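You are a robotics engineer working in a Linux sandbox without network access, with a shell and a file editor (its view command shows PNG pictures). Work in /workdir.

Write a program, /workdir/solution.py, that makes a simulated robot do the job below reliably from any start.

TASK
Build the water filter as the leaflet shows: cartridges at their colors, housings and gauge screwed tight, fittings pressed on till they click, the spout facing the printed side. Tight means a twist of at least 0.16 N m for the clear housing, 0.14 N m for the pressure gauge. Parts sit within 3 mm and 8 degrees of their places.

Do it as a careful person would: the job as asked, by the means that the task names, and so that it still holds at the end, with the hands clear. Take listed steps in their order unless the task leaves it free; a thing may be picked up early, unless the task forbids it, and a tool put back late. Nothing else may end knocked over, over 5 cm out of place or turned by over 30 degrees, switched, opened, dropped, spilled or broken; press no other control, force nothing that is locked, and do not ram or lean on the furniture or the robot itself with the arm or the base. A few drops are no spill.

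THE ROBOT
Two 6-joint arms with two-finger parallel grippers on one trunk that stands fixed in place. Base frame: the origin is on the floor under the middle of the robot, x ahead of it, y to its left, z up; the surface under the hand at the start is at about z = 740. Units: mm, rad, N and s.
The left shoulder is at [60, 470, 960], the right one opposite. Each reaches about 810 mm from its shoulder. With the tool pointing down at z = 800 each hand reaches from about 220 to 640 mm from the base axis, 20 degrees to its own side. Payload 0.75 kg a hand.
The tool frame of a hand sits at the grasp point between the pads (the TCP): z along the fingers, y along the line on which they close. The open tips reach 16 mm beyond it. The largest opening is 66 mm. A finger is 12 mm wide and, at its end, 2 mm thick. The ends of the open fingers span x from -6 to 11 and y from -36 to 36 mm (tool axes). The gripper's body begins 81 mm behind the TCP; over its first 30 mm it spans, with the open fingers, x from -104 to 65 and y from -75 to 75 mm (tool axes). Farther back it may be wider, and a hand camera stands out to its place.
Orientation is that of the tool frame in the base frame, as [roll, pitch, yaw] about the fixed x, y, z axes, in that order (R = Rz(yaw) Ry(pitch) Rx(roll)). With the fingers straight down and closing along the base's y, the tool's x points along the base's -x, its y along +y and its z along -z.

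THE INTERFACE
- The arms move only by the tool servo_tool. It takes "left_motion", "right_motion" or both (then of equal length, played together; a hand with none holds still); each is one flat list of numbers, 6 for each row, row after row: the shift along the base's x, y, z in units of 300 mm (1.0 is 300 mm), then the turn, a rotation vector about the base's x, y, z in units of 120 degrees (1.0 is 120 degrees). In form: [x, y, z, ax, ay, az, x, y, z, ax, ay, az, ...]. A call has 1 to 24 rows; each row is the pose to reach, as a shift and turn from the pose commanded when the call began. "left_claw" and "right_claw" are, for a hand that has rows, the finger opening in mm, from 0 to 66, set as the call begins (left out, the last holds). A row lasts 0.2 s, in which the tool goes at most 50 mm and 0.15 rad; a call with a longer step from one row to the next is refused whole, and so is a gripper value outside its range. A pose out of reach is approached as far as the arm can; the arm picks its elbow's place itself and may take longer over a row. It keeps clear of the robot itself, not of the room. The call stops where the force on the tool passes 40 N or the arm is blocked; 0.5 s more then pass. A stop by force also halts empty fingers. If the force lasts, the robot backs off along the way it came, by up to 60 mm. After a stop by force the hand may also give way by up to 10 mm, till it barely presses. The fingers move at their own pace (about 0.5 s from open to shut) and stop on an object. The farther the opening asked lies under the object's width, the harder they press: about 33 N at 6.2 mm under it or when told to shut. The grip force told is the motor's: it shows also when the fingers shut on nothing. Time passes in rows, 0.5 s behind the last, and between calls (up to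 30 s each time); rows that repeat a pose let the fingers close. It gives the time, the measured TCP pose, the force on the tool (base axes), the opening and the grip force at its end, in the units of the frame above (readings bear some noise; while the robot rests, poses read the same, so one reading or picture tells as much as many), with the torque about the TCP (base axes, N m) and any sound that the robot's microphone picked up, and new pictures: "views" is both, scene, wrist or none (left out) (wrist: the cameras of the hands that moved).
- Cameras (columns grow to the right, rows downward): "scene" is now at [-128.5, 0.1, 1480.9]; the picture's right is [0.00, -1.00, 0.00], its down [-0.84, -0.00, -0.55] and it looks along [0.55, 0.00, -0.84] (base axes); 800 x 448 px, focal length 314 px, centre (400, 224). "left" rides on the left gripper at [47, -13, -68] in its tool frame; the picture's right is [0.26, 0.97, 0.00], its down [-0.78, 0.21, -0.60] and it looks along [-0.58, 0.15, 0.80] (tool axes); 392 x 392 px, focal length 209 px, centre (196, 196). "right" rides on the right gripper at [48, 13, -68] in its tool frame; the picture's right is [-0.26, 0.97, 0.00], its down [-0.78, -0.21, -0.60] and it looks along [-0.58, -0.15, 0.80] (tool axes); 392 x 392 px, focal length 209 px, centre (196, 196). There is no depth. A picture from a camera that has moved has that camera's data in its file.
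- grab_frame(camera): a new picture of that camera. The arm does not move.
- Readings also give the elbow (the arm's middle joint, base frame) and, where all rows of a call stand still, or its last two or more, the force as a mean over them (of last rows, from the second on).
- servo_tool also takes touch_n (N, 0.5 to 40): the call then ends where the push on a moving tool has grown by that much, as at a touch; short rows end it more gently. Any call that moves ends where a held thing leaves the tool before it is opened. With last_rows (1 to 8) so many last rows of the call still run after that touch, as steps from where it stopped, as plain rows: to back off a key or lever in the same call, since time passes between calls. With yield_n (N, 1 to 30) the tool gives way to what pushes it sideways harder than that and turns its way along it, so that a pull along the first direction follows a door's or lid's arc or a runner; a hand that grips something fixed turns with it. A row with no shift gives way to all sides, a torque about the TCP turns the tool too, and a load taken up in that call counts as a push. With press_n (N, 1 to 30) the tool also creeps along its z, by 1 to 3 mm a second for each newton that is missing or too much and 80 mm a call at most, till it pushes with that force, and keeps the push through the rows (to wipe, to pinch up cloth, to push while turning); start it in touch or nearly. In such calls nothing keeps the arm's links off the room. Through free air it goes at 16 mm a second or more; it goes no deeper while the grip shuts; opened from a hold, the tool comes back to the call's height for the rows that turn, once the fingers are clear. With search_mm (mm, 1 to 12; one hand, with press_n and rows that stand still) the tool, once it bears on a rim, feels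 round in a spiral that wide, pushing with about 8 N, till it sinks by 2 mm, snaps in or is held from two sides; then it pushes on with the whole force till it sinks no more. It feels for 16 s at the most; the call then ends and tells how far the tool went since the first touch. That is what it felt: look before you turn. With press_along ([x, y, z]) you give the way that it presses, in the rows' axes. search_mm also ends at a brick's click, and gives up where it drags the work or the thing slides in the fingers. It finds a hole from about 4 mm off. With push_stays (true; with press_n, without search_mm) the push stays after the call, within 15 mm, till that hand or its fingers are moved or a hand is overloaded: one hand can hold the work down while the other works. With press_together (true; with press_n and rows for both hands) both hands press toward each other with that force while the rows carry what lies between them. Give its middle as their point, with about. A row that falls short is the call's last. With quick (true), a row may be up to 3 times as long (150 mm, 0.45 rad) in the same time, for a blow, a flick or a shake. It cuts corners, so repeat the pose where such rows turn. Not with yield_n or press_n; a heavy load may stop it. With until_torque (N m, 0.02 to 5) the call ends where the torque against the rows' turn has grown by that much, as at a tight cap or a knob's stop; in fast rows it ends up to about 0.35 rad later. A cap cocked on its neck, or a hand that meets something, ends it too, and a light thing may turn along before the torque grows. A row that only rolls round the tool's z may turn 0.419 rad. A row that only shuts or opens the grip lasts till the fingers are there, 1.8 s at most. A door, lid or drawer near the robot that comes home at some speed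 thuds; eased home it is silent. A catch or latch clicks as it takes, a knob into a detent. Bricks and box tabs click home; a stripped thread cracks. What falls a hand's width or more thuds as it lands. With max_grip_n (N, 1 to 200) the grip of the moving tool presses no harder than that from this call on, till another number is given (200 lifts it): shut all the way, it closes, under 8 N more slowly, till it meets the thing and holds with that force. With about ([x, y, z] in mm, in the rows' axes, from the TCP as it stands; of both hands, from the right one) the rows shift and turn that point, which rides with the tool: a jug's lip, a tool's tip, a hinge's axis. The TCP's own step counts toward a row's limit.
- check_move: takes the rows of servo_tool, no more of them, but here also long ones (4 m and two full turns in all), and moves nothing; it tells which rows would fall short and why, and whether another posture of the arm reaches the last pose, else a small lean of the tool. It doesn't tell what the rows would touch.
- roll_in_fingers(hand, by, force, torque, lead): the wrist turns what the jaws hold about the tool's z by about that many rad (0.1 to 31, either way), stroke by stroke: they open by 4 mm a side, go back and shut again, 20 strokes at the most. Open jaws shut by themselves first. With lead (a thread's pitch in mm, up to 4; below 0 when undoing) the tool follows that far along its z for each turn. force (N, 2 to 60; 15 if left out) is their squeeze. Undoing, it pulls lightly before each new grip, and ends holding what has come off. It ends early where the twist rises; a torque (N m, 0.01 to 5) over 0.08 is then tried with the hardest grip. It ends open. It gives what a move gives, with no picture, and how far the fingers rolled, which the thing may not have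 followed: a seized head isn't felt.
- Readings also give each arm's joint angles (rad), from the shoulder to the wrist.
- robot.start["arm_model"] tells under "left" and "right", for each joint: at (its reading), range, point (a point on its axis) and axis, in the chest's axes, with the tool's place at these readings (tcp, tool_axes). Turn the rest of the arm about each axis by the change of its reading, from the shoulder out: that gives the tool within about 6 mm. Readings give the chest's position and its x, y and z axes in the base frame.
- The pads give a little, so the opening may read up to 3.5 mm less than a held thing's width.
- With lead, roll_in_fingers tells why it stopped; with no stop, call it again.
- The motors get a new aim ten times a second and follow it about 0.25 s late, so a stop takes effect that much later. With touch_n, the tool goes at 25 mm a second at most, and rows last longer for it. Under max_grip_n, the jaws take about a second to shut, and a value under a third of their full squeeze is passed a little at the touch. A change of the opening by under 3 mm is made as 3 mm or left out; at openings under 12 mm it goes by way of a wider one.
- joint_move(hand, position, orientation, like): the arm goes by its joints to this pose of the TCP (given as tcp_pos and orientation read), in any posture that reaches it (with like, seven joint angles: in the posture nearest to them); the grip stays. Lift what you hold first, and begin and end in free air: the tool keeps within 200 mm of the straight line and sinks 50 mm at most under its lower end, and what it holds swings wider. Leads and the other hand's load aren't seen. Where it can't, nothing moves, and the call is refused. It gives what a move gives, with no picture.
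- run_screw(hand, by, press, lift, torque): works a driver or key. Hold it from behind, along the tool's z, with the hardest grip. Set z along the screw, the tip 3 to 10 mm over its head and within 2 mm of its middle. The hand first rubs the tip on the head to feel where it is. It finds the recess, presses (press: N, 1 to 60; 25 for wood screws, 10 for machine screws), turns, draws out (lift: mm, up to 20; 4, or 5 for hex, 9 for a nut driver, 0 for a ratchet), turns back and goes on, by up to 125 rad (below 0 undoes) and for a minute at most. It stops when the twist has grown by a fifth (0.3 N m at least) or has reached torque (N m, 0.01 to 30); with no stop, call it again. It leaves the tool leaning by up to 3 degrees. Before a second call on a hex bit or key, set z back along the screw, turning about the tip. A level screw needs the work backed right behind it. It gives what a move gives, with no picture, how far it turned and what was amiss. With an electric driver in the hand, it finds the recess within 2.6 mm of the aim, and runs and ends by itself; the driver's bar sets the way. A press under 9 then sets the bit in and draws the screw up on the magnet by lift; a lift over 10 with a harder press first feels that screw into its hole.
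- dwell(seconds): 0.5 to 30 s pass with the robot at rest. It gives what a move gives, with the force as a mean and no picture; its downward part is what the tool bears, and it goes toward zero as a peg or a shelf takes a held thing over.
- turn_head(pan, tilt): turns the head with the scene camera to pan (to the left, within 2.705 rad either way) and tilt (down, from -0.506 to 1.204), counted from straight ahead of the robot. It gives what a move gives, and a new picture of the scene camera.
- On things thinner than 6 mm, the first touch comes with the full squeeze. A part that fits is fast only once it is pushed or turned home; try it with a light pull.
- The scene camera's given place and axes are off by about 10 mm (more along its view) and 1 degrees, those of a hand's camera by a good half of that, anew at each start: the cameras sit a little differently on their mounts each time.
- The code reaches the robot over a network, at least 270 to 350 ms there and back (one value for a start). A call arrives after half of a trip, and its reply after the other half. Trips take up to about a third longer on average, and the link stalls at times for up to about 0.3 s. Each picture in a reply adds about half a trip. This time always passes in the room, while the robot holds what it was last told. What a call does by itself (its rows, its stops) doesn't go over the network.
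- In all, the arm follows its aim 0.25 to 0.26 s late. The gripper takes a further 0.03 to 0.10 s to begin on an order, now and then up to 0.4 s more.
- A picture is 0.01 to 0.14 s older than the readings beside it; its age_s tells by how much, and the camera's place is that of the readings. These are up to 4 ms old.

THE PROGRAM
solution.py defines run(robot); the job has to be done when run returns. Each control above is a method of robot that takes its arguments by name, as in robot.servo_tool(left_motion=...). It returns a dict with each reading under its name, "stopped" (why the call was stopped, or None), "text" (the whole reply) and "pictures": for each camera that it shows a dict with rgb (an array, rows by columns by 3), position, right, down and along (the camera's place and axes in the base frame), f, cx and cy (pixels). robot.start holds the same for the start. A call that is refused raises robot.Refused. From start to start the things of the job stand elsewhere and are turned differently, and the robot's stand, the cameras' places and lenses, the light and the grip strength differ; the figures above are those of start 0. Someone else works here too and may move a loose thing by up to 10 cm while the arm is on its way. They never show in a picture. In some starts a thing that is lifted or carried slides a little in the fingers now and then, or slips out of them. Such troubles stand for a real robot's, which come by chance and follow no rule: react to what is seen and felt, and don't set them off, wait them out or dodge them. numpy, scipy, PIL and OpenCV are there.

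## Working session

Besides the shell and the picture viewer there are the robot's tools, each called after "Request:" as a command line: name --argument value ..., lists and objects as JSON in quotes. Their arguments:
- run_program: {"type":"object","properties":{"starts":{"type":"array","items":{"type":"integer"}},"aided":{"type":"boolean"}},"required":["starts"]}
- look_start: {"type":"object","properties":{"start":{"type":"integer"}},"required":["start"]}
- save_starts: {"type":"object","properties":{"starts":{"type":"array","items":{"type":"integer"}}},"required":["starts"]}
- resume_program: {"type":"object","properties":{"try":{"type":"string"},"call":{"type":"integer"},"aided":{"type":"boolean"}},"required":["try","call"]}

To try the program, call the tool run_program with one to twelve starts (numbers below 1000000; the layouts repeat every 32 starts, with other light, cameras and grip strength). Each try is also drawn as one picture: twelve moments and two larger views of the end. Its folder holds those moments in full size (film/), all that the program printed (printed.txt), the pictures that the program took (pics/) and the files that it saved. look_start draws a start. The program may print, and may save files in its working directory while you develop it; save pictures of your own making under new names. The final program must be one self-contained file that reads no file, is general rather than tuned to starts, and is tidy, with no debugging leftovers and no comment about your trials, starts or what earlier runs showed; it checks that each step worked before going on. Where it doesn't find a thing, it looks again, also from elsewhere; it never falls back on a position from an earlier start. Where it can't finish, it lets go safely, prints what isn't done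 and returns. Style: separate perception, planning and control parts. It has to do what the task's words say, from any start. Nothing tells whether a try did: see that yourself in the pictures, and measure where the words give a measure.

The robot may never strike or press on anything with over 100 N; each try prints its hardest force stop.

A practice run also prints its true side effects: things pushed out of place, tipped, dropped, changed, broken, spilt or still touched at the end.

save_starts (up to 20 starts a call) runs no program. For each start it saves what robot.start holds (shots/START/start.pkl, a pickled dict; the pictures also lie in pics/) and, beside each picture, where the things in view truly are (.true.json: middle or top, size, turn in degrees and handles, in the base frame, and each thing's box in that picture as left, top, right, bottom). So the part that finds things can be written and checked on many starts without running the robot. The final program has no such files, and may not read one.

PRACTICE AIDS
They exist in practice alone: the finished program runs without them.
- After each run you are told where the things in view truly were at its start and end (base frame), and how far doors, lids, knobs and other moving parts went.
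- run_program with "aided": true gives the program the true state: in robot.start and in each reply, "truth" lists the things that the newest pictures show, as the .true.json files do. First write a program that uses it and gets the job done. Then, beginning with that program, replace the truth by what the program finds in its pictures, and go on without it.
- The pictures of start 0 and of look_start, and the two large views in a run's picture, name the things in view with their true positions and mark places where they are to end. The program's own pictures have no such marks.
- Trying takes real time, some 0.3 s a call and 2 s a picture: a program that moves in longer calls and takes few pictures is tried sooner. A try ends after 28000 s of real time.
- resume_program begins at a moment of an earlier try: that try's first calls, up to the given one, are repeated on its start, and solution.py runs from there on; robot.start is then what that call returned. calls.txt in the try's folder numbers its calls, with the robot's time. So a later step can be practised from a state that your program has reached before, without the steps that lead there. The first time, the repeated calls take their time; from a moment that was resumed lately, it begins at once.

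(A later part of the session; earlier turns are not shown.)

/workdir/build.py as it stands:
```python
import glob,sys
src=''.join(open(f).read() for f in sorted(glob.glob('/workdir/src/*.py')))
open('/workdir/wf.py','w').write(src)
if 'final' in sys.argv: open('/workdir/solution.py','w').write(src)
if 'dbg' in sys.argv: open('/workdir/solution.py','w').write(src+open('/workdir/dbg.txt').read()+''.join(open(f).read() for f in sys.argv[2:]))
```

```bash
cd /workdir; cat src/22_calibration.py src/24_world.py
```

```text
def tool_reading(reading, hand):
    return frame(Rotation.from_euler('xyz', reading[hand + '_orientation']).as_matrix(), reading[hand + '_tcp_pos'])


def joint_reading(reading, hand):
    """Joint angles, taken from the tool pose because that is given more finely than they are."""
    given = np.delete(reading[hand + '_joint angles'], 2) * JOINT_SIGN[hand]
    fine = solve_arm(inverse(SHOULDER[hand]) @ tool_reading(reading, hand))
    return fine if np.abs(fine - given).max() < 0.02 else given


def camera_reading(picture):
    return frame(np.array([picture['right'], picture['down'], picture['along']]).T, picture['position'])


class Calibration:
    """Kalman filter over the errors of arms and cameras, and over the pose of the filter base that reveals them.

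    Per arm: offsets of six joints, of the camera on its mount and of the shoulder.
    """
    ARM = np.r_[np.array([0.7, 0.5, 0.5, 2.5, 2.5, 2.5]) * DEG, 4, 4, 7, np.full(3, 0.7 * DEG),
                7, 5, 1.5, 0.3 * DEG, 0.3 * DEG, 1e-5]
    PRIOR = np.r_[ARM, ARM, 8, 8, 20, np.full(3, 0.9 * DEG), 60, 60, 0.2]
    FIRST = {'left': 0, 'right': 18}
    SCENE, BASE = slice(36, 42), slice(42, 45)

    def __init__(self, start):
        self.mounts = {hand: inverse(tool_reading(start, hand)) @ camera_reading(start['pictures'][hand]) for hand in HANDS}
        self.state = np.zeros(len(self.PRIOR))
        self.forget()

    def forget(self):
        self.covariance = np.diag(self.PRIOR ** 2)

    def loosen_base(self, shift, turn, spot=None):
        """The base may have moved by about that much (mm, degrees), maybe to a known spot."""
        if spot is not None:
            self.state[self.BASE] = *spot[:2, 3], heading(spot)
        self.covariance[self.BASE, self.BASE] += np.diag([shift, shift, turn * DEG]) ** 2

    def _six(self, hand, group):
        return self.state[self.FIRST[hand] + 6 * group:][:6]

    def shoulder(self, hand):
        return SHOULDER[hand] @ twist(self._six(hand, 2))

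    def tool(self, hand, q):
        """Where the tool truly is when the joints read q."""
        return self.shoulder(hand) @ forward(q + self._six(hand, 0))

    def joints(self, hand, T):
        """What the joints read when the tool truly is at T."""
        return solve_arm(inverse(self.shoulder(hand)) @ T) - self._six(hand, 0)

    def mount(self, hand):
        return self.mounts[hand] @ twist(self._six(hand, 1))

    def camera(self, hand, q):
        return self.tool(hand, q) @ self.mount(hand)

    def scene_camera(self, picture):
        return camera_reading(picture) @ twist(self.state[self.SCENE])

    @property
    def base(self):
        return on_table(*self.state[self.BASE])

    def sensitivity(self, predict):
        """How the pose that `predict` gives changes with each number of the state."""
        state, first, columns = self.state, predict(), []
        for step in np.diag(self.PRIOR * 1e-3):
            self.state = state + step
            columns.append(between(first, predict()) / step.sum())
        self.state = state
        return np.array(columns).T

    def observe(self, view, solids, predict, noise, least_share, **options):
        """Fits solids whose pose before the camera `predict` gives, and learns from the fit if it is a good one."""
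        A = self.sensitivity(predict)
        expected, doubt = view.camera @ predict(), A @ self.covariance @ A.T + noise
        fit = view.fit(solids, expected, doubt, **options)
        surprise = between(expected, fit.pose)
        if fit.share < least_share or fit.points < 40 or surprise @ np.linalg.solve(doubt, surprise) > 60:
            return None
        gain = self.covariance @ A.T @ np.linalg.inv(doubt)
        self.state = self.state + gain @ surprise
        self.covariance = self.covariance - gain @ (doubt - fit.covariance) @ gain.T
        view.camera = view.locate()
        return fit


UNCONFIRMED = 25.0
WORK_AREA = (500, 50), 700
SLIPS = [(pivot, sag) for sag in (0, 6) for pivot in (0, 6, -6, 14, -14, 24, -24, 36, -36)]


class World:
    """What is known of the table and the things on it."""

    def __init__(self, start):
        self.calibration = Calibration(start)
        self.table = Thing(TABLE)
        self.leaflet = Thing(LEAFLET)
        self.base = Thing(BASE)
        self.parts = [Thing(kind) for kind in PARTS]
        self.refuted = []
        self.wood = {}

    def loose(self, kind=None):
        return [thing for thing in self.parts if thing.mount is None and thing.pose is not None and kind in (None, thing.kind)]

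    def missing(self, kind=None):
        return [thing for thing in self.parts if thing.pose is None and kind in (None, thing.kind)]

    def pieces(self, without=()):
        things = [self.base, self.leaflet, *self.parts]
        return [piece for thing in things if thing.pose is not None and thing not in without for piece in thing.pieces]

    def lies_on_table(self, points, margin):
        return (np.abs(carry(inverse(self.table.pose), points)[..., :2]) < TABLE.vertices.max(0)[:2] - margin).all(-1)

    def view(self, reading, camera):
        """The picture of a reading, with the camera's true pose and the table's colour in it."""
        picture, screens = reading['pictures'][camera], [(PLATFORM, np.eye(4))]
        if camera in HANDS:
            q = joint_reading(reading, camera)
            screens += [(solid, self.calibration.tool(camera, q)) for solid in finger_solids(reading[camera + '_gripper_width'])]
            view = View(picture, lambda: self.calibration.camera(camera, q), screens)
        else:
            view = View(picture, lambda: self.calibration.scene_camera(picture), screens)
        view.ignore(view.mask(screens, 2))
        top = self.table.pieces if self.table.pose is not None else [(box((350, 700), (-450, 450), (-1, 0), 'wood'), on_table(0, 0))]
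        bare = view.mask(top) & ~view.mask(screens + self.pieces(), 4)
        if bare.sum() > 15000 or camera not in self.wood:
            self.wood[camera] = np.median(view.colours[bare if bare.any() else view.cover > 0], 0)
        view.wood = self.wood[camera]
        return view

    # ---- furniture, base and calibration

    def find_furniture(self, view):
        """Finds the leaflet and the table in an overview."""
        flat = spread((40, 40, 0.1), (0.01, 0.01, 5))
        found = view.search(LEAFLET, (730, 50), 300, yaws=np.arange(-40, 41, 4) * DEG)
        self.leaflet.pose = view.fit(LEAFLET.solids, found[0][2], flat).pose
        _, spot = max((view.slide(TABLE, 0, on_table(610, 0, yaw), 50) for yaw in np.arange(-20, 21, 2) * DEG),
                      key=lambda item: item[0])
        self.table.pose = view.fit(TABLE.solids, spot, flat, self.leaflet.pieces + view.screens,
                                   reaches=(24, 16, 10, 5, 3)).pose

    def move_base(self, shift, turn, spot=None):
        """The base may have moved by about that much (mm, degrees), maybe to a known spot."""
        self.calibration.loosen_base(shift, turn, spot)
        self.base.pose = self.calibration.base
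        for thing in self.parts:
            if thing.mount is not None:
                thing.pose = self.base.pose @ thing.mount

    def observe_base(self, view, least_share, **options):
        fit = self.calibration.observe(view, BASE.solids, lambda: inverse(view.locate()) @ self.calibration.base,
                                       spread(0.3, 0.1), least_share, others=self.pieces([self.base]) + view.screens, **options)
        self.move_base(0, 0)
        return fit is not None

    def search_base(self, view, centre, radius, yaws=None):
        """The spot at which the base, with what is built on it, fits the picture best."""
        mounted = [solid.moved(thing.mount) for thing in self.parts if thing.mount is not None for solid in thing.kind.solids]
        built = Kind(BASE.name, BASE.solids + mounted, round=False)
        spots = [spot @ turn for _, _, spot in view.search(built, centre, radius, yaws=yaws)[:4]
                 for turn in [np.eye(4)] + [rot_z(np.pi)] * (yaws is None)]
        fits = [view.fit(built.solids, spot, spread((10, 10, 3), (1, 1, 4)), view.screens) for spot in spots]
        best = max(fits, key=lambda fit: fit.share, default=None)
        return None if best is None else on_table(*best.pose[:2, 3], heading(best.pose))

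    def find_base(self, view):
        """Measures the base where it is believed to be; failing that, searches the picture for it."""
        if self.base.pose is not None:
            self.move_base(1, 0.4)
            if self.observe_base(view, 0.7, tries=3):
                return True
        before = self.calibration.state.copy(), self.calibration.covariance.copy()
        spot = self.search_base(view, (450, 50) if self.base.pose is None else self.base.pose[:2, 3], 200)
        if spot is None:
            return False
        self.move_base(10, 4, spot)
        if self.observe_base(view, 0.6, tries=3):
            return True
        self.calibration.state, self.calibration.covariance = before
        self.move_base(0, 0)
        return False

    def calibrate(self, overview, readings):
        """Learns the errors of arms and cameras from an overview and each hand's pictures; tells how many were of use."""
        calibration, used = self.calibration, {}
        for rough in (True, False):
            calibration.forget()
            self.observe_base(self.view(overview, 'scene'), 0.6)
            for hand, series in readings.items():
                view = self.view(series[0], hand)
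                view.image = np.mean([self.view(reading, hand).image for reading in series], 0)
                calibration.observe(view, finger_solids(series[0][hand + '_gripper_width']),
                                    lambda: inverse(calibration.mount(hand)), spread(0.1, 0.15), 0.6,
                                    reaches=(20, 14, 10, 6, 4, 2.5), tries=12, enough=0.95)
            for hand, series in readings.items():
                used[hand] = 0
                for reading in series:
                    view = self.view(reading, hand)
                    found = view.search(BASE, self.base.pose[:2, 3], 50,
                                        yaws=heading(self.base.pose) + np.array([-5, 0, 5]) * DEG) if rough else []
                    used[hand] += self.observe_base(view, 0.78, start=found[0][2] if found else None, tries=8,
                                                    reaches=(14, 10, 6, 4, 2.5) if rough else (5, 3, 2))
        return used

    # ---- parts

    def may_lie(self, kind, point):
        """Whether such a part may be at this point: on the table, within reach, not under the leaflet, not disproved."""
        x, y, _ = carry(inverse(self.leaflet.pose), point)
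        return (self.lies_on_table(point, 5) and (x < 15 or abs(y) > 205)
                and min(length(point[:2] - shoulder[:2, 3]) for shoulder in SHOULDER.values()) < 790
                and not any(kind is other and length(point[:2] - xy) < 25 for other, xy in self.refuted))

    def discover(self, view, centre, radius):
        """Looks for the parts whose places are not known, among the pixels that nothing else explains."""
        cover = view.cover.copy()
        view.ignore(view.mask(self.pieces(), 1))
        for least in (0.62, 0.45, 0.33):
            for kind in dict.fromkeys(thing.kind for thing in self.missing()):
                for thing in self.missing(kind):
                    found = view.search(kind, centre, radius, allowed=lambda point: self.may_lie(kind, point))
                    if not found or found[0][0] < least:
                        break
                    _, thing.rest, spot = found[0]
                    thing.pose, thing.doubt = spot @ kind.rests[thing.rest], UNCONFIRMED
                    view.ignore(view.mask(thing.pieces, 1))
        view.restore(cover)

    def exposure(self, view, thing):
        """The share of the thing that the view should show."""
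        points = carry(thing.pose, thing.kind.vertices[::7] * 0.9 + 0.1 * thing.kind.vertices.mean(0))
        pieces = [(solid, view.local(T)) for solid, T in thing.pieces + view.screens + self.pieces([thing])]
        pixels = view.pixel(points)
        return np.mean(view.contains(pixels, 3) & (view.first_hits(pieces, pixels) < len(thing.pieces)))

    def review(self, view):
        """Checks in an overview that the loose parts are still in their places, and looks for those that are not."""
        gone = [thing for thing in self.loose() if thing.rest is not None and self.exposure(view, thing) > 0.8
                and view.slide(thing.kind, thing.rest, thing.spot, 4)[0] < thing.kind.least_score(thing.rest)
                and self.fit_resting(view, thing, thing.rest, thing.spot).share < thing.kind.least_share + 0.2]
        for thing in gone:
            thing.pose = None
        self.discover(view, *WORK_AREA)

    def inspect(self, view, reach=380):
        """Measures the loose parts that a hand's camera sees well and that are not known as exactly yet."""
        for thing in self.loose():
            distance = length(view.camera[:3, 3] - thing.pose[:3, 3])
            if distance < min(reach, 120 * thing.doubt) and self.exposure(view, thing) > 0.8:
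                if not self.refine(view, thing, thing.doubt) and thing.doubt >= UNCONFIRMED:
                    thing.pose = None

    def fit_resting(self, view, thing, rest, spot):
        """The spot of a thing that rests on the table, by its outline."""
        resting = thing.kind.rests[rest]
        turns = len(thing.kind.yaws(resting)) > 1
        return view.fit([solid.moved(resting) for solid in thing.kind.look(rest)], spot,
                        spread((5, 5, 0.3), (0.3, 0.3, 12 if turns else 0.01)), self.pieces([thing]) + view.screens, tries=2)

    def refine(self, view, thing, radius):
        """Finds the thing near where it is believed to be and measures it. Where its colours fail, its outline must be plain."""
        if thing.rest is None:
            return self.measure(view, thing, spread(1.5, 3))
        kind, cover = thing.kind, view.cover.copy()
        view.ignore(view.mask([(solid, T) for solid, T in self.pieces([thing])
                               if length(carry(T, solid.vertices.mean(0))[:2] - thing.spot[:2, 3]) > 10], 1))
        score, spot = view.slide(kind, thing.rest, thing.spot, 4)
        found = view.search(kind, thing.spot[:2, 3], radius)[:4] if radius >= UNCONFIRMED else [(score, thing.rest, spot)]
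        found = [item for item in found if item[0] > max(kind.least_score(item[1]), found[0][0] - 0.12)]
        view.restore(cover)
        fits = [(score, rest, self.fit_resting(view, thing, rest, spot))
                for score, rest, spot in found + [(score, thing.rest, thing.spot)]]
        fits = [(score, rest, fit) for score, rest, fit in fits
                if fit.points >= 12 and fit.share >= kind.least_share + 0.15 * (score < kind.least_score(rest))]
        if not fits:
            return False
        _, thing.rest, fit = max(fits, key=lambda item: item[0] + item[2].share)
        thing.pose = on_table(*fit.pose[:2, 3], heading(fit.pose)) @ kind.rests[thing.rest]
        thing.doubt = length(view.camera[:3, 3] - fit.pose[:3, 3]) / 150
        return True

    def measure(self, view, thing, covariance):
        """Measures a part on the base by its outline; False if it is not about where expected."""
        fit = view.fit(thing.kind.solids, thing.pose, covariance, self.pieces([thing]) + view.screens, tries=4)
        if fit.share < thing.kind.least_share or fit.points < 12:
            return False
        thing.pose = fit.pose
        if thing.mount is not None:
            thing.mount = inverse(self.base.pose) @ fit.pose
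        return True

    def sits(self, view, place):
        """Whether the view shows the part on its seat."""
        thing = place.part
        thing.pose, thing.mount = self.base.pose @ place.seat, place.seat
        if not self.measure(view, thing, spread((0.6, 0.6, 2), (2, 2, 0.01 if thing.kind.round else 5))):
            return False
        error = between(place.seat, thing.mount)
        return (length(error[:2]) < 2.5 and abs(error[2]) < (5 if place.fixing and not place.fixed else 2.5)
                and length(error[3:]) < 6 * DEG)

    def caught(self, view, place):
        """The best fit of a part that hangs too high or askew on its place."""
        thing, fits = place.part, []
        for z in np.arange(place.entry + 2, place.lodge, -8):
            for tilt in ((0, 0), (14, 0), (-14, 0), (0, 14), (0, -14)):
                T = self.base.pose @ place.mount(z) @ twist(np.r_[0, 0, 0, tilt, 0] * DEG)
                fits.append(view.fit(thing.kind.solids, T, spread((2, 2, 4), (7, 7, 0.01 if thing.kind.round else 10)),
                                     self.pieces([thing]) + view.screens))
        return max(fits, key=lambda fit: fit.share * (fit.points >= 20))

    def measure_held(self, view, thing, pads):
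        """The pose of a part in the fingers; that it slid or pivoted is believed only if that fits clearly better."""
        held, others = inverse(pads) @ thing.pose, self.pieces([thing]) + view.screens
        best = view.fit(thing.kind.solids, thing.pose, covariance_at(held, spread((0.8, 0.3, 0.8), (0.5, 0.7, 1))), others)
        to_beat, points = best.share + 0.08, 0.9 * best.points
        for pivot, sag in SLIPS:
            if to_beat > 0.97:
                break
            fit = view.fit(thing.kind.solids, raised(pads, -sag) @ rot_y(pivot * DEG) @ held,
                           covariance_at(held, spread((2, 0.3, 2.5), (0.7, 4, 2))), others, reaches=(12, 8, 5, 3, 2.5))
            if fit.share > to_beat and fit.points > points:
                best, to_beat, points = fit, fit.share + 0.02, 0.9 * fit.points
        return best if best.share >= thing.kind.least_share and best.points >= 12 else None
```

```bash
cd /workdir; cat src/40_control.py; cat dv.py; cat sq.py; cat ed.py
```

```text
# ========================================================================================= control

class Mishap(Exception):
    """A step did not go as it should."""


class Link:
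    """The connection to the robot, its newest reading, and whether a click was heard."""

    def __init__(self, robot):
        self.robot, self.reading, self.clicked = robot, robot.start, False

    def call(self, control, **arguments):
        try:
            self.reading = getattr(self.robot, control)(**arguments)
        except self.robot.Refused as refusal:
            raise Mishap(f'{control} was refused: {refusal}')
        self.clicked |= any(word in str(self.reading.get('heard', '')) for word in ('snap', 'click'))
        return self.reading

    def overview(self):
        return self.call('turn_head', pan=0.0, tilt=0.87)


STIFFNESS = np.array([43, 265, 227, 10.4, 37.1, 10.4])
EVERY_JOINT = np.ones(6)


class Arm:
    """One soft arm. A joint moves only once its command is beyond the edge of a band of friction around it.

    Poses are true tool poses; `point` is the point of the tool frame that has to be exact.
    """

    def __init__(self, link, hand, calibration):
        self.link, self.hand, self.calibration = link, hand, calibration
        self.bias, self.drag = np.zeros((2, 6)), 5.0
        self.resync()

    def read(self, name):
        return self.link.reading[f'{self.hand}_{name}']

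    @property
    def q(self):
        return joint_reading(self.link.reading, self.hand)

    @property
    def tool(self):
        return self.calibration.tool(self.hand, self.q)

    @property
    def width(self):
        return self.read('gripper_width')

    def posture(self, T):
        q = self.calibration.joints(self.hand, T)
        if not ((q > JOINT_LOW) & (q < JOINT_HIGH)).all():
            raise Mishap('a pose is out of reach')
        return q

    def error(self, T, point):
        tool = self.tool
        return np.r_[carry(T, point) - carry(tool, point), rotation_vector(T @ inverse(tool))]

    def edge(self, q, direction):
        """How far the commands lead the joints when these just slide in the given directions (0: rest mid-band)."""
        weight = gravity_torques(q)
        middle = weight * (0, -0.16, -0.09, -0.56, -0.3, 0) + (0, -0.17, 0, 0, 0, 0)
        half = np.array([0.16, 0.5 + 0.08 * abs(weight[1]), 0.44, 0.15, 0.22, 0.21])
        return (middle + direction * half) * DEG + self.bias[0] * (1 - direction) / 2 + self.bias[1] * (1 + direction) / 2

    def bearing(self):
        """The upward force on the tool, from the torque of the shoulder, less that joint's friction on the way down."""
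        axes, origins, frames = joint_axes(self.q)
        return -axes[1] @ np.cross(origins[3], self.read('ft_force')) / length(frames[-1][:2, 3]) - self.drag

    # ---- commands

    def resync(self):
        """Makes the robot's commanded pose a known one, at which the arm rests."""
        self.command = self.q + self.edge(self.q, 0 * EVERY_JOINT)
        T = SHOULDER[self.hand] @ forward(self.command)
        self.link.call('joint_move', hand=self.hand, position=T[:3, 3].tolist(),
                       orientation=Rotation.from_matrix(T[:3, :3]).as_euler('xyz').tolist(),
                       like=np.insert(self.command * JOINT_SIGN[self.hand], 2, 0).tolist())

    @staticmethod
    def subdivide(commands):
        """The rows that lead through the commands without a step that is too long."""
        rows = []
        for start, end in zip(commands, commands[1:]):
            most_turn, count = (0.4 if np.allclose(start[:5], end[:5], 0, 1e-9) else 0.14), 1
            while True:
                poses = forward(np.linspace(start, end, count + 1))
                steps = np.array([between(A, B) for A, B in zip(poses, poses[1:])])
                excess = max(length(steps[:, :3]).max() / 45, length(steps[:, 3:]).max() / most_turn,
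                             np.abs(end - start).max() / count / 0.4)
                if excess <= 1:
                    break
                count = int(count * excess) + 1
            rows += list(np.linspace(start, end, count + 1)[1:])
        return rows

    def send(self, commands, claw=None, **options):
        """Plays joint commands. False if a torque limit ended them."""
        rows = self.subdivide([self.command, *commands])
        if claw is not None:
            options[self.hand + '_claw'] = float(claw)
        while rows:
            count, start = len(rows) if len(rows) <= 24 else 18, forward(self.command)
            motion = [np.r_[(T - start)[:3, 3] / 300, rotation_vector(T @ inverse(start)) / (120 * DEG)]
                      for T in forward(rows[:count])]
            reading = self.link.call('servo_tool', **{self.hand + '_motion': np.ravel(motion).tolist()}, **options)
            self.command, rows = rows[count - 1], rows[count:]
            if reading['stopped'] or 'out of reach' in reading['text']:
                miss = between(forward(self.command), forward(self.q))
                self.resync()
                if 'the torque grew' in str(reading['stopped']):
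                    return False
                if reading['stopped'] or length(miss[:3]) > 20 or length(miss[3:]) > 0.2:
                    raise Mishap(reading['stopped'] or 'a pose is out of reach')
        return True

    def follow(self, postures, **options):
        """Goes through free air by way of these postures, and learns about friction from where it ends."""
        start = self.q
        steps = np.diff([start, *postures], axis=0)
        commands = [q + self.edge(q, (step / max(0.04 * np.abs(step).max(), 0.02 * DEG)).clip(-1, 1))
                    for q, step in zip(postures, steps)]
        self.send(commands + commands[-1:], **options)
        last, direction = steps[-1], np.sign(steps[-1])
        miss = self.command - self.q - self.edge(self.q, direction)
        sliding = np.abs(last) > max(0.15 * DEG, 0.04 * np.abs(last).max())
        for joint in np.flatnonzero(sliding & (np.abs(miss) < 0.6 * DEG)):
            self.bias[int(last[joint] > 0), joint] += 0.15 * miss[joint]
        self.bias = self.bias.clip(-0.35 * DEG, 0.35 * DEG)
        if last[1] > 0.2 * DEG and self.q[1] - start[1] > DEG:
            self.drag += 0.3 * self.bearing()

    def line(self, T, step=12.0, **options):
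        start = self.tool
        change = between(start, T)
        count = int(max(length(change[:3]) / step, length(change[3:]) / 0.12)) + 1
        self.follow([self.posture(blend(start, T, share)) for share in np.linspace(0, 1, count + 1)[1:]], **options)

    def relax(self):
        self.send([self.q + self.edge(self.q, 0 * EVERY_JOINT)])

    def photograph(self):
        self.send([self.command], views='wrist')
        return self.link.reading

    def grip(self, force):
        self.send([self.command] * (4 if force > 100 else 8 if force > 8 else 14), claw=0, max_grip_n=force)

    def open(self, opening):
        self.send([self.command] * 3, claw=opening, max_grip_n=200)

    def roll(self, angle, pace, **options):
        count = int(abs(angle) / pace) + 1
        return self.send(self.command + np.outer(np.linspace(0, angle, count + 1)[1:], np.eye(6)[5]), **options)

    def strain(self, q, force, point):
        """The command at which the tool, standing at q, presses with the force."""
        lead = jacobian(q, point)[:3].T @ force / 1000 / STIFFNESS
        return q + self.edge(q, (lead / (0.3 * DEG)).clip(-1, 1)) + lead

    def twisting(self):
        """The torque (N m) with which the wrist's last joint pulls beyond its friction."""
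        return STIFFNESS[5] * (self.command - self.q - self.edge(self.q, EVERY_JOINT))[5]

    # ---- fine motion

    def correction(self, J, wanted, reluctance, joints):
        """The joint motion that gives the wanted one, preferring joints that are about to slide, and the lead it needs."""
        q, count = self.q, len(joints)
        lead = self.command - q
        slack = np.r_[(self.edge(q, EVERY_JOINT) - lead)[joints], (lead - self.edge(q, -EVERY_JOINT))[joints]].clip(0)
        penalty = np.diag(1 / np.tile(reluctance, 2) / DEG + slack / (0.37 * DEG) ** 2)
        both = nnls(np.vstack([np.hstack([J, -J]), penalty]), np.r_[wanted, np.zeros(2 * count)], maxiter=500)[0]
        motion = both[:count] - both[count:]
        lead = np.where(motion > 0, slack[:count], -slack[count:]) * np.where(np.abs(motion) > 0.3 * DEG, 1, 0.7)
        return np.where(np.abs(motion) > 0.02 * DEG, 0.8 * motion + lead, 0)

    def nudge(self, T, point):
        weights = 1 / np.array([0.3, 0.3, 0.7, 0.5 * DEG, 0.5 * DEG, 0.7 * DEG])
        self.send([self.command + self.correction(jacobian(self.q, point) * weights[:, None], self.error(T, point) * weights,
                                                  np.full(6, 1.5), np.arange(6))])

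    def settle(self, T, point, tolerance=0.7, tries=8):
        for _ in range(tries):
            if length(self.error(T, point) / (1, 1, 2, 1.7 * DEG, 1.7 * DEG, 2.5 * DEG)) < tolerance:
                break
            self.nudge(T, point)

    def glide(self, T, point, step=3.0, limit=4.0):
        """Creeps straight down to T until it meets something; gives the height that is left."""
        left = -self.error(T, point)[2]
        for _ in range(12 + int(left)):
            if left < 0.6:
                break
            self.nudge(raised(T, max(0, left - step)), point)
            before, left = left, -self.error(T, point)[2]
            if before - left < 0.3 * min(step, before) and self.bearing() > limit:
                break
        return left

    def line_up(self, T, point):
        """Sets all joints but the shoulder so that the shoulder alone will bring the tool down to T."""
        weights, others = 1 / np.array([0.2, 0.2, 0.6 * DEG, 0.6 * DEG, DEG]), np.array([0, 2, 3, 4, 5])
        for _ in range(14):
            q = self.q
            resting = (q + self.edge(q, 0 * EVERY_JOINT))[2]
            for _ in range(3):
                q[1] += (carry(T, point) - carry(self.calibration.tool(self.hand, q), point))[2] / jacobian(q, point)[2, 1]
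            tool, J, command = self.calibration.tool(self.hand, q), jacobian(q, point), self.command.copy()
            error = np.r_[(carry(T, point) - carry(tool, point))[:2], rotation_vector(T @ inverse(tool))]
            if length(error[:2]) > 0.4 or length(error[2:4]) > 1.2 * DEG:
                J = np.delete(J - np.outer(J[:, 1], J[2] / J[2, 1]), 2, 0)[:, others]
                command[others] += self.correction(J * weights[:, None], error * weights, (0.7, 0.4, 1.5, 1.5, 1.5), others)
            elif abs(command[2] - resting) < 0.15 * DEG:
                break
            if command[2] == self.command[2]:
                command[2] = resting
            self.send([command])

    def sink(self, T, point, step=2.0, limit=4.0):
        """Lowers the tool by the shoulder alone to the height of T, until it meets something; gives the height left."""
        left = -self.error(T, point)[2]
        for _ in range(30):
            if left < 0.5:
                break
            q, command = self.q, self.command.copy()
            command[1] = max(command[1], (q + self.edge(q, EVERY_JOINT))[1] - 0.1 * DEG)
            command[1] -= min(left, step) / jacobian(q, point)[2, 1]
            self.send([command])
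            before, left = left, -self.error(T, point)[2]
            if before - left < 0.3 * min(step, before) and self.bearing() > limit:
                break
        return left

    def enter(self, T, point, depth, limit):
        """Passes through T, exactly just below it, and goes on down by `depth`; gives the depth that is left."""
        self.line(raised(T, 5), 5)
        self.line_up(raised(T, -1), point)
        return self.sink(raised(T, -depth), point, limit=limit)

    def haul(self, poses):
        """Pulls something heavy along the tool poses, taking most of its weight off the table meanwhile."""
        start, lead = self.tool, jacobian(self.q, PAD)[:3].T @ (0, 0, 5) / 1000 / STIFFNESS
        for T in raised(np.array([start, start, *poses, poses[-1]]), 2):
            q = self.posture(T)
            self.send(np.linspace(self.command, q + self.edge(q, ((q - self.q) / (0.3 * DEG)).clip(-1, 1)) + lead, 4)[1:])
            lead = (lead + 0.5 * (q - self.q)).clip(-HAUL_TORQUES / STIFFNESS, HAUL_TORQUES / STIFFNESS)
        self.line(poses[-1])


HAUL_TORQUES = np.array([5, 4, 3, 1.5, 2, 1])
import os,pickle,glob,time,sys
os.system('python3 /workdir/build.py')
from wf import *
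np.set_printoptions(precision=2,suppress=True,linewidth=170)
def data(s): return pickle.load(open(glob.glob(f'/workdir/runs/02[34]_start{s}/log.pkl')[0],'rb'))
def campose(p): return frame(np.array([p['right'],p['down'],p['along']]).T,p['position'])
def tr(L,name): return [t for t in L[2]['o']['truth'] if t['name']==name]
def draw(view,items,z=2,rot=False,txt=''):
    "items: (solids,T,others)"
    im=cv2.resize(view.image[:,:,::-1].clip(0,255).astype(np.uint8),None,fx=z,fy=z,interpolation=cv2.INTER_CUBIC)
    for solids,T,oth in items:
        P,px,n,st=view.outline(solids,T,oth)
        if not len(P): continue
        d,c=view.edge_offsets(px,n,st,2.5)
        for p,g in zip(px,(abs(d)<1)&(c>.2)): cv2.circle(im,tuple(int(round(v)) for v in (p+.5)*z-.5),1 if z>1.4 else 0,(0,255,0) if g else (0,0,255),-1)
    if rot: im=im[::-1,::-1].copy()
    cv2.putText(im,txt,(4,14),0,.45,(0,255,255)); return im
def sheet(ims,cols,out='/workdir/v/a.png'):
    ims=list(ims)
    while len(ims)%cols: ims.append(np.zeros_like(ims[0]))
    cv2.imwrite(out,np.vstack([np.hstack(ims[i:i+cols]) for i in range(0,len(ims),cols)]))
def getcal(s):
    cal=Calibration.__new__(Calibration); cal.state,cal.covariance,cal.mounts=pickle.load(open('/workdir/cals.pkl','rb'))[s]; return cal
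def sview(cal,L):
    p=L[2]['o']['pictures']['scene']; v=View(p,cal.scene_camera(p))
    v.wood=np.median(v.colours[v.mask([(box((350,700),(-450,450),(739,740),'wood'),np.eye(4))])],0); return v
def restore(st):
    W=World.__new__(World); c=W.calibration=Calibration.__new__(Calibration); c.state,c.covariance,c.mounts=st['cal']
    W.table=Thing(TABLE,st['table']); W.leaflet=Thing(LEAFLET,st['leaflet']); W.base=Thing(BASE,st['base']); W.refuted=[]; W.wood=st['wood']
    W.parts=[Thing(k,*p) for k,p in zip(PARTS,st['parts'])]; return W
def rundir(r): return glob.glob('/workdir/runs/%s'%(r if '_' in str(r) else '%03d_*'%int(r)))[0]
def pic(r,n):
    o,st=pickle.load(open(rundir(r)+'/p%03d.pkl'%n,'rb')); W=restore(st); return W,W.view(o,list(o['pictures'])[0]),o
def snap(r,n):
    st,pl,a=pickle.load(open(rundir(r)+'/s%d.pkl'%n,'rb')); W=restore(st); P=leaflet_steps()
    for p,(i,d) in zip(P,pl): p.part,p.done=None if i is None else W.parts[i],d
    return W,P
def park(h): return PARKED[h]
# show pictures: sq.py cols zoom run:n[o]...
from dv import *
z=float(sys.argv[2]); ims=[]
for a in sys.argv[3:]:
    r,n=a.split(':'); r=r.replace('_','_start')
    W,v,o=pic(r,int(n.rstrip('o')))
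    im=draw(v,[(t.kind.look(t.rest if t.mount is None else 0),t.pose,W.pieces([t])+v.screens) for t in W.parts+[W.base] if t.pose is not None and n[-1]=='o'],z,rot=v.size[0]<500,txt=a)
    if ims and im.shape!=ims[0].shape: im=cv2.resize(im,ims[0].shape[1::-1])
    ims.append(im)
sheet(ims,int(sys.argv[1]))
def sub(f,a,b,n=1):
    f='/workdir/src/'+f; s=open(f).read(); assert s.count(a)>=1,(f,a); open(f,'w').write(s.replace(a,b,n))
def span(f,a,b,new):
    f='/workdir/src/'+f; s=open(f).read(); i=s.index(a); j=s.index(b,i) if b else len(s); open(f,'w').write(s[:i]+new+s[j:])
```

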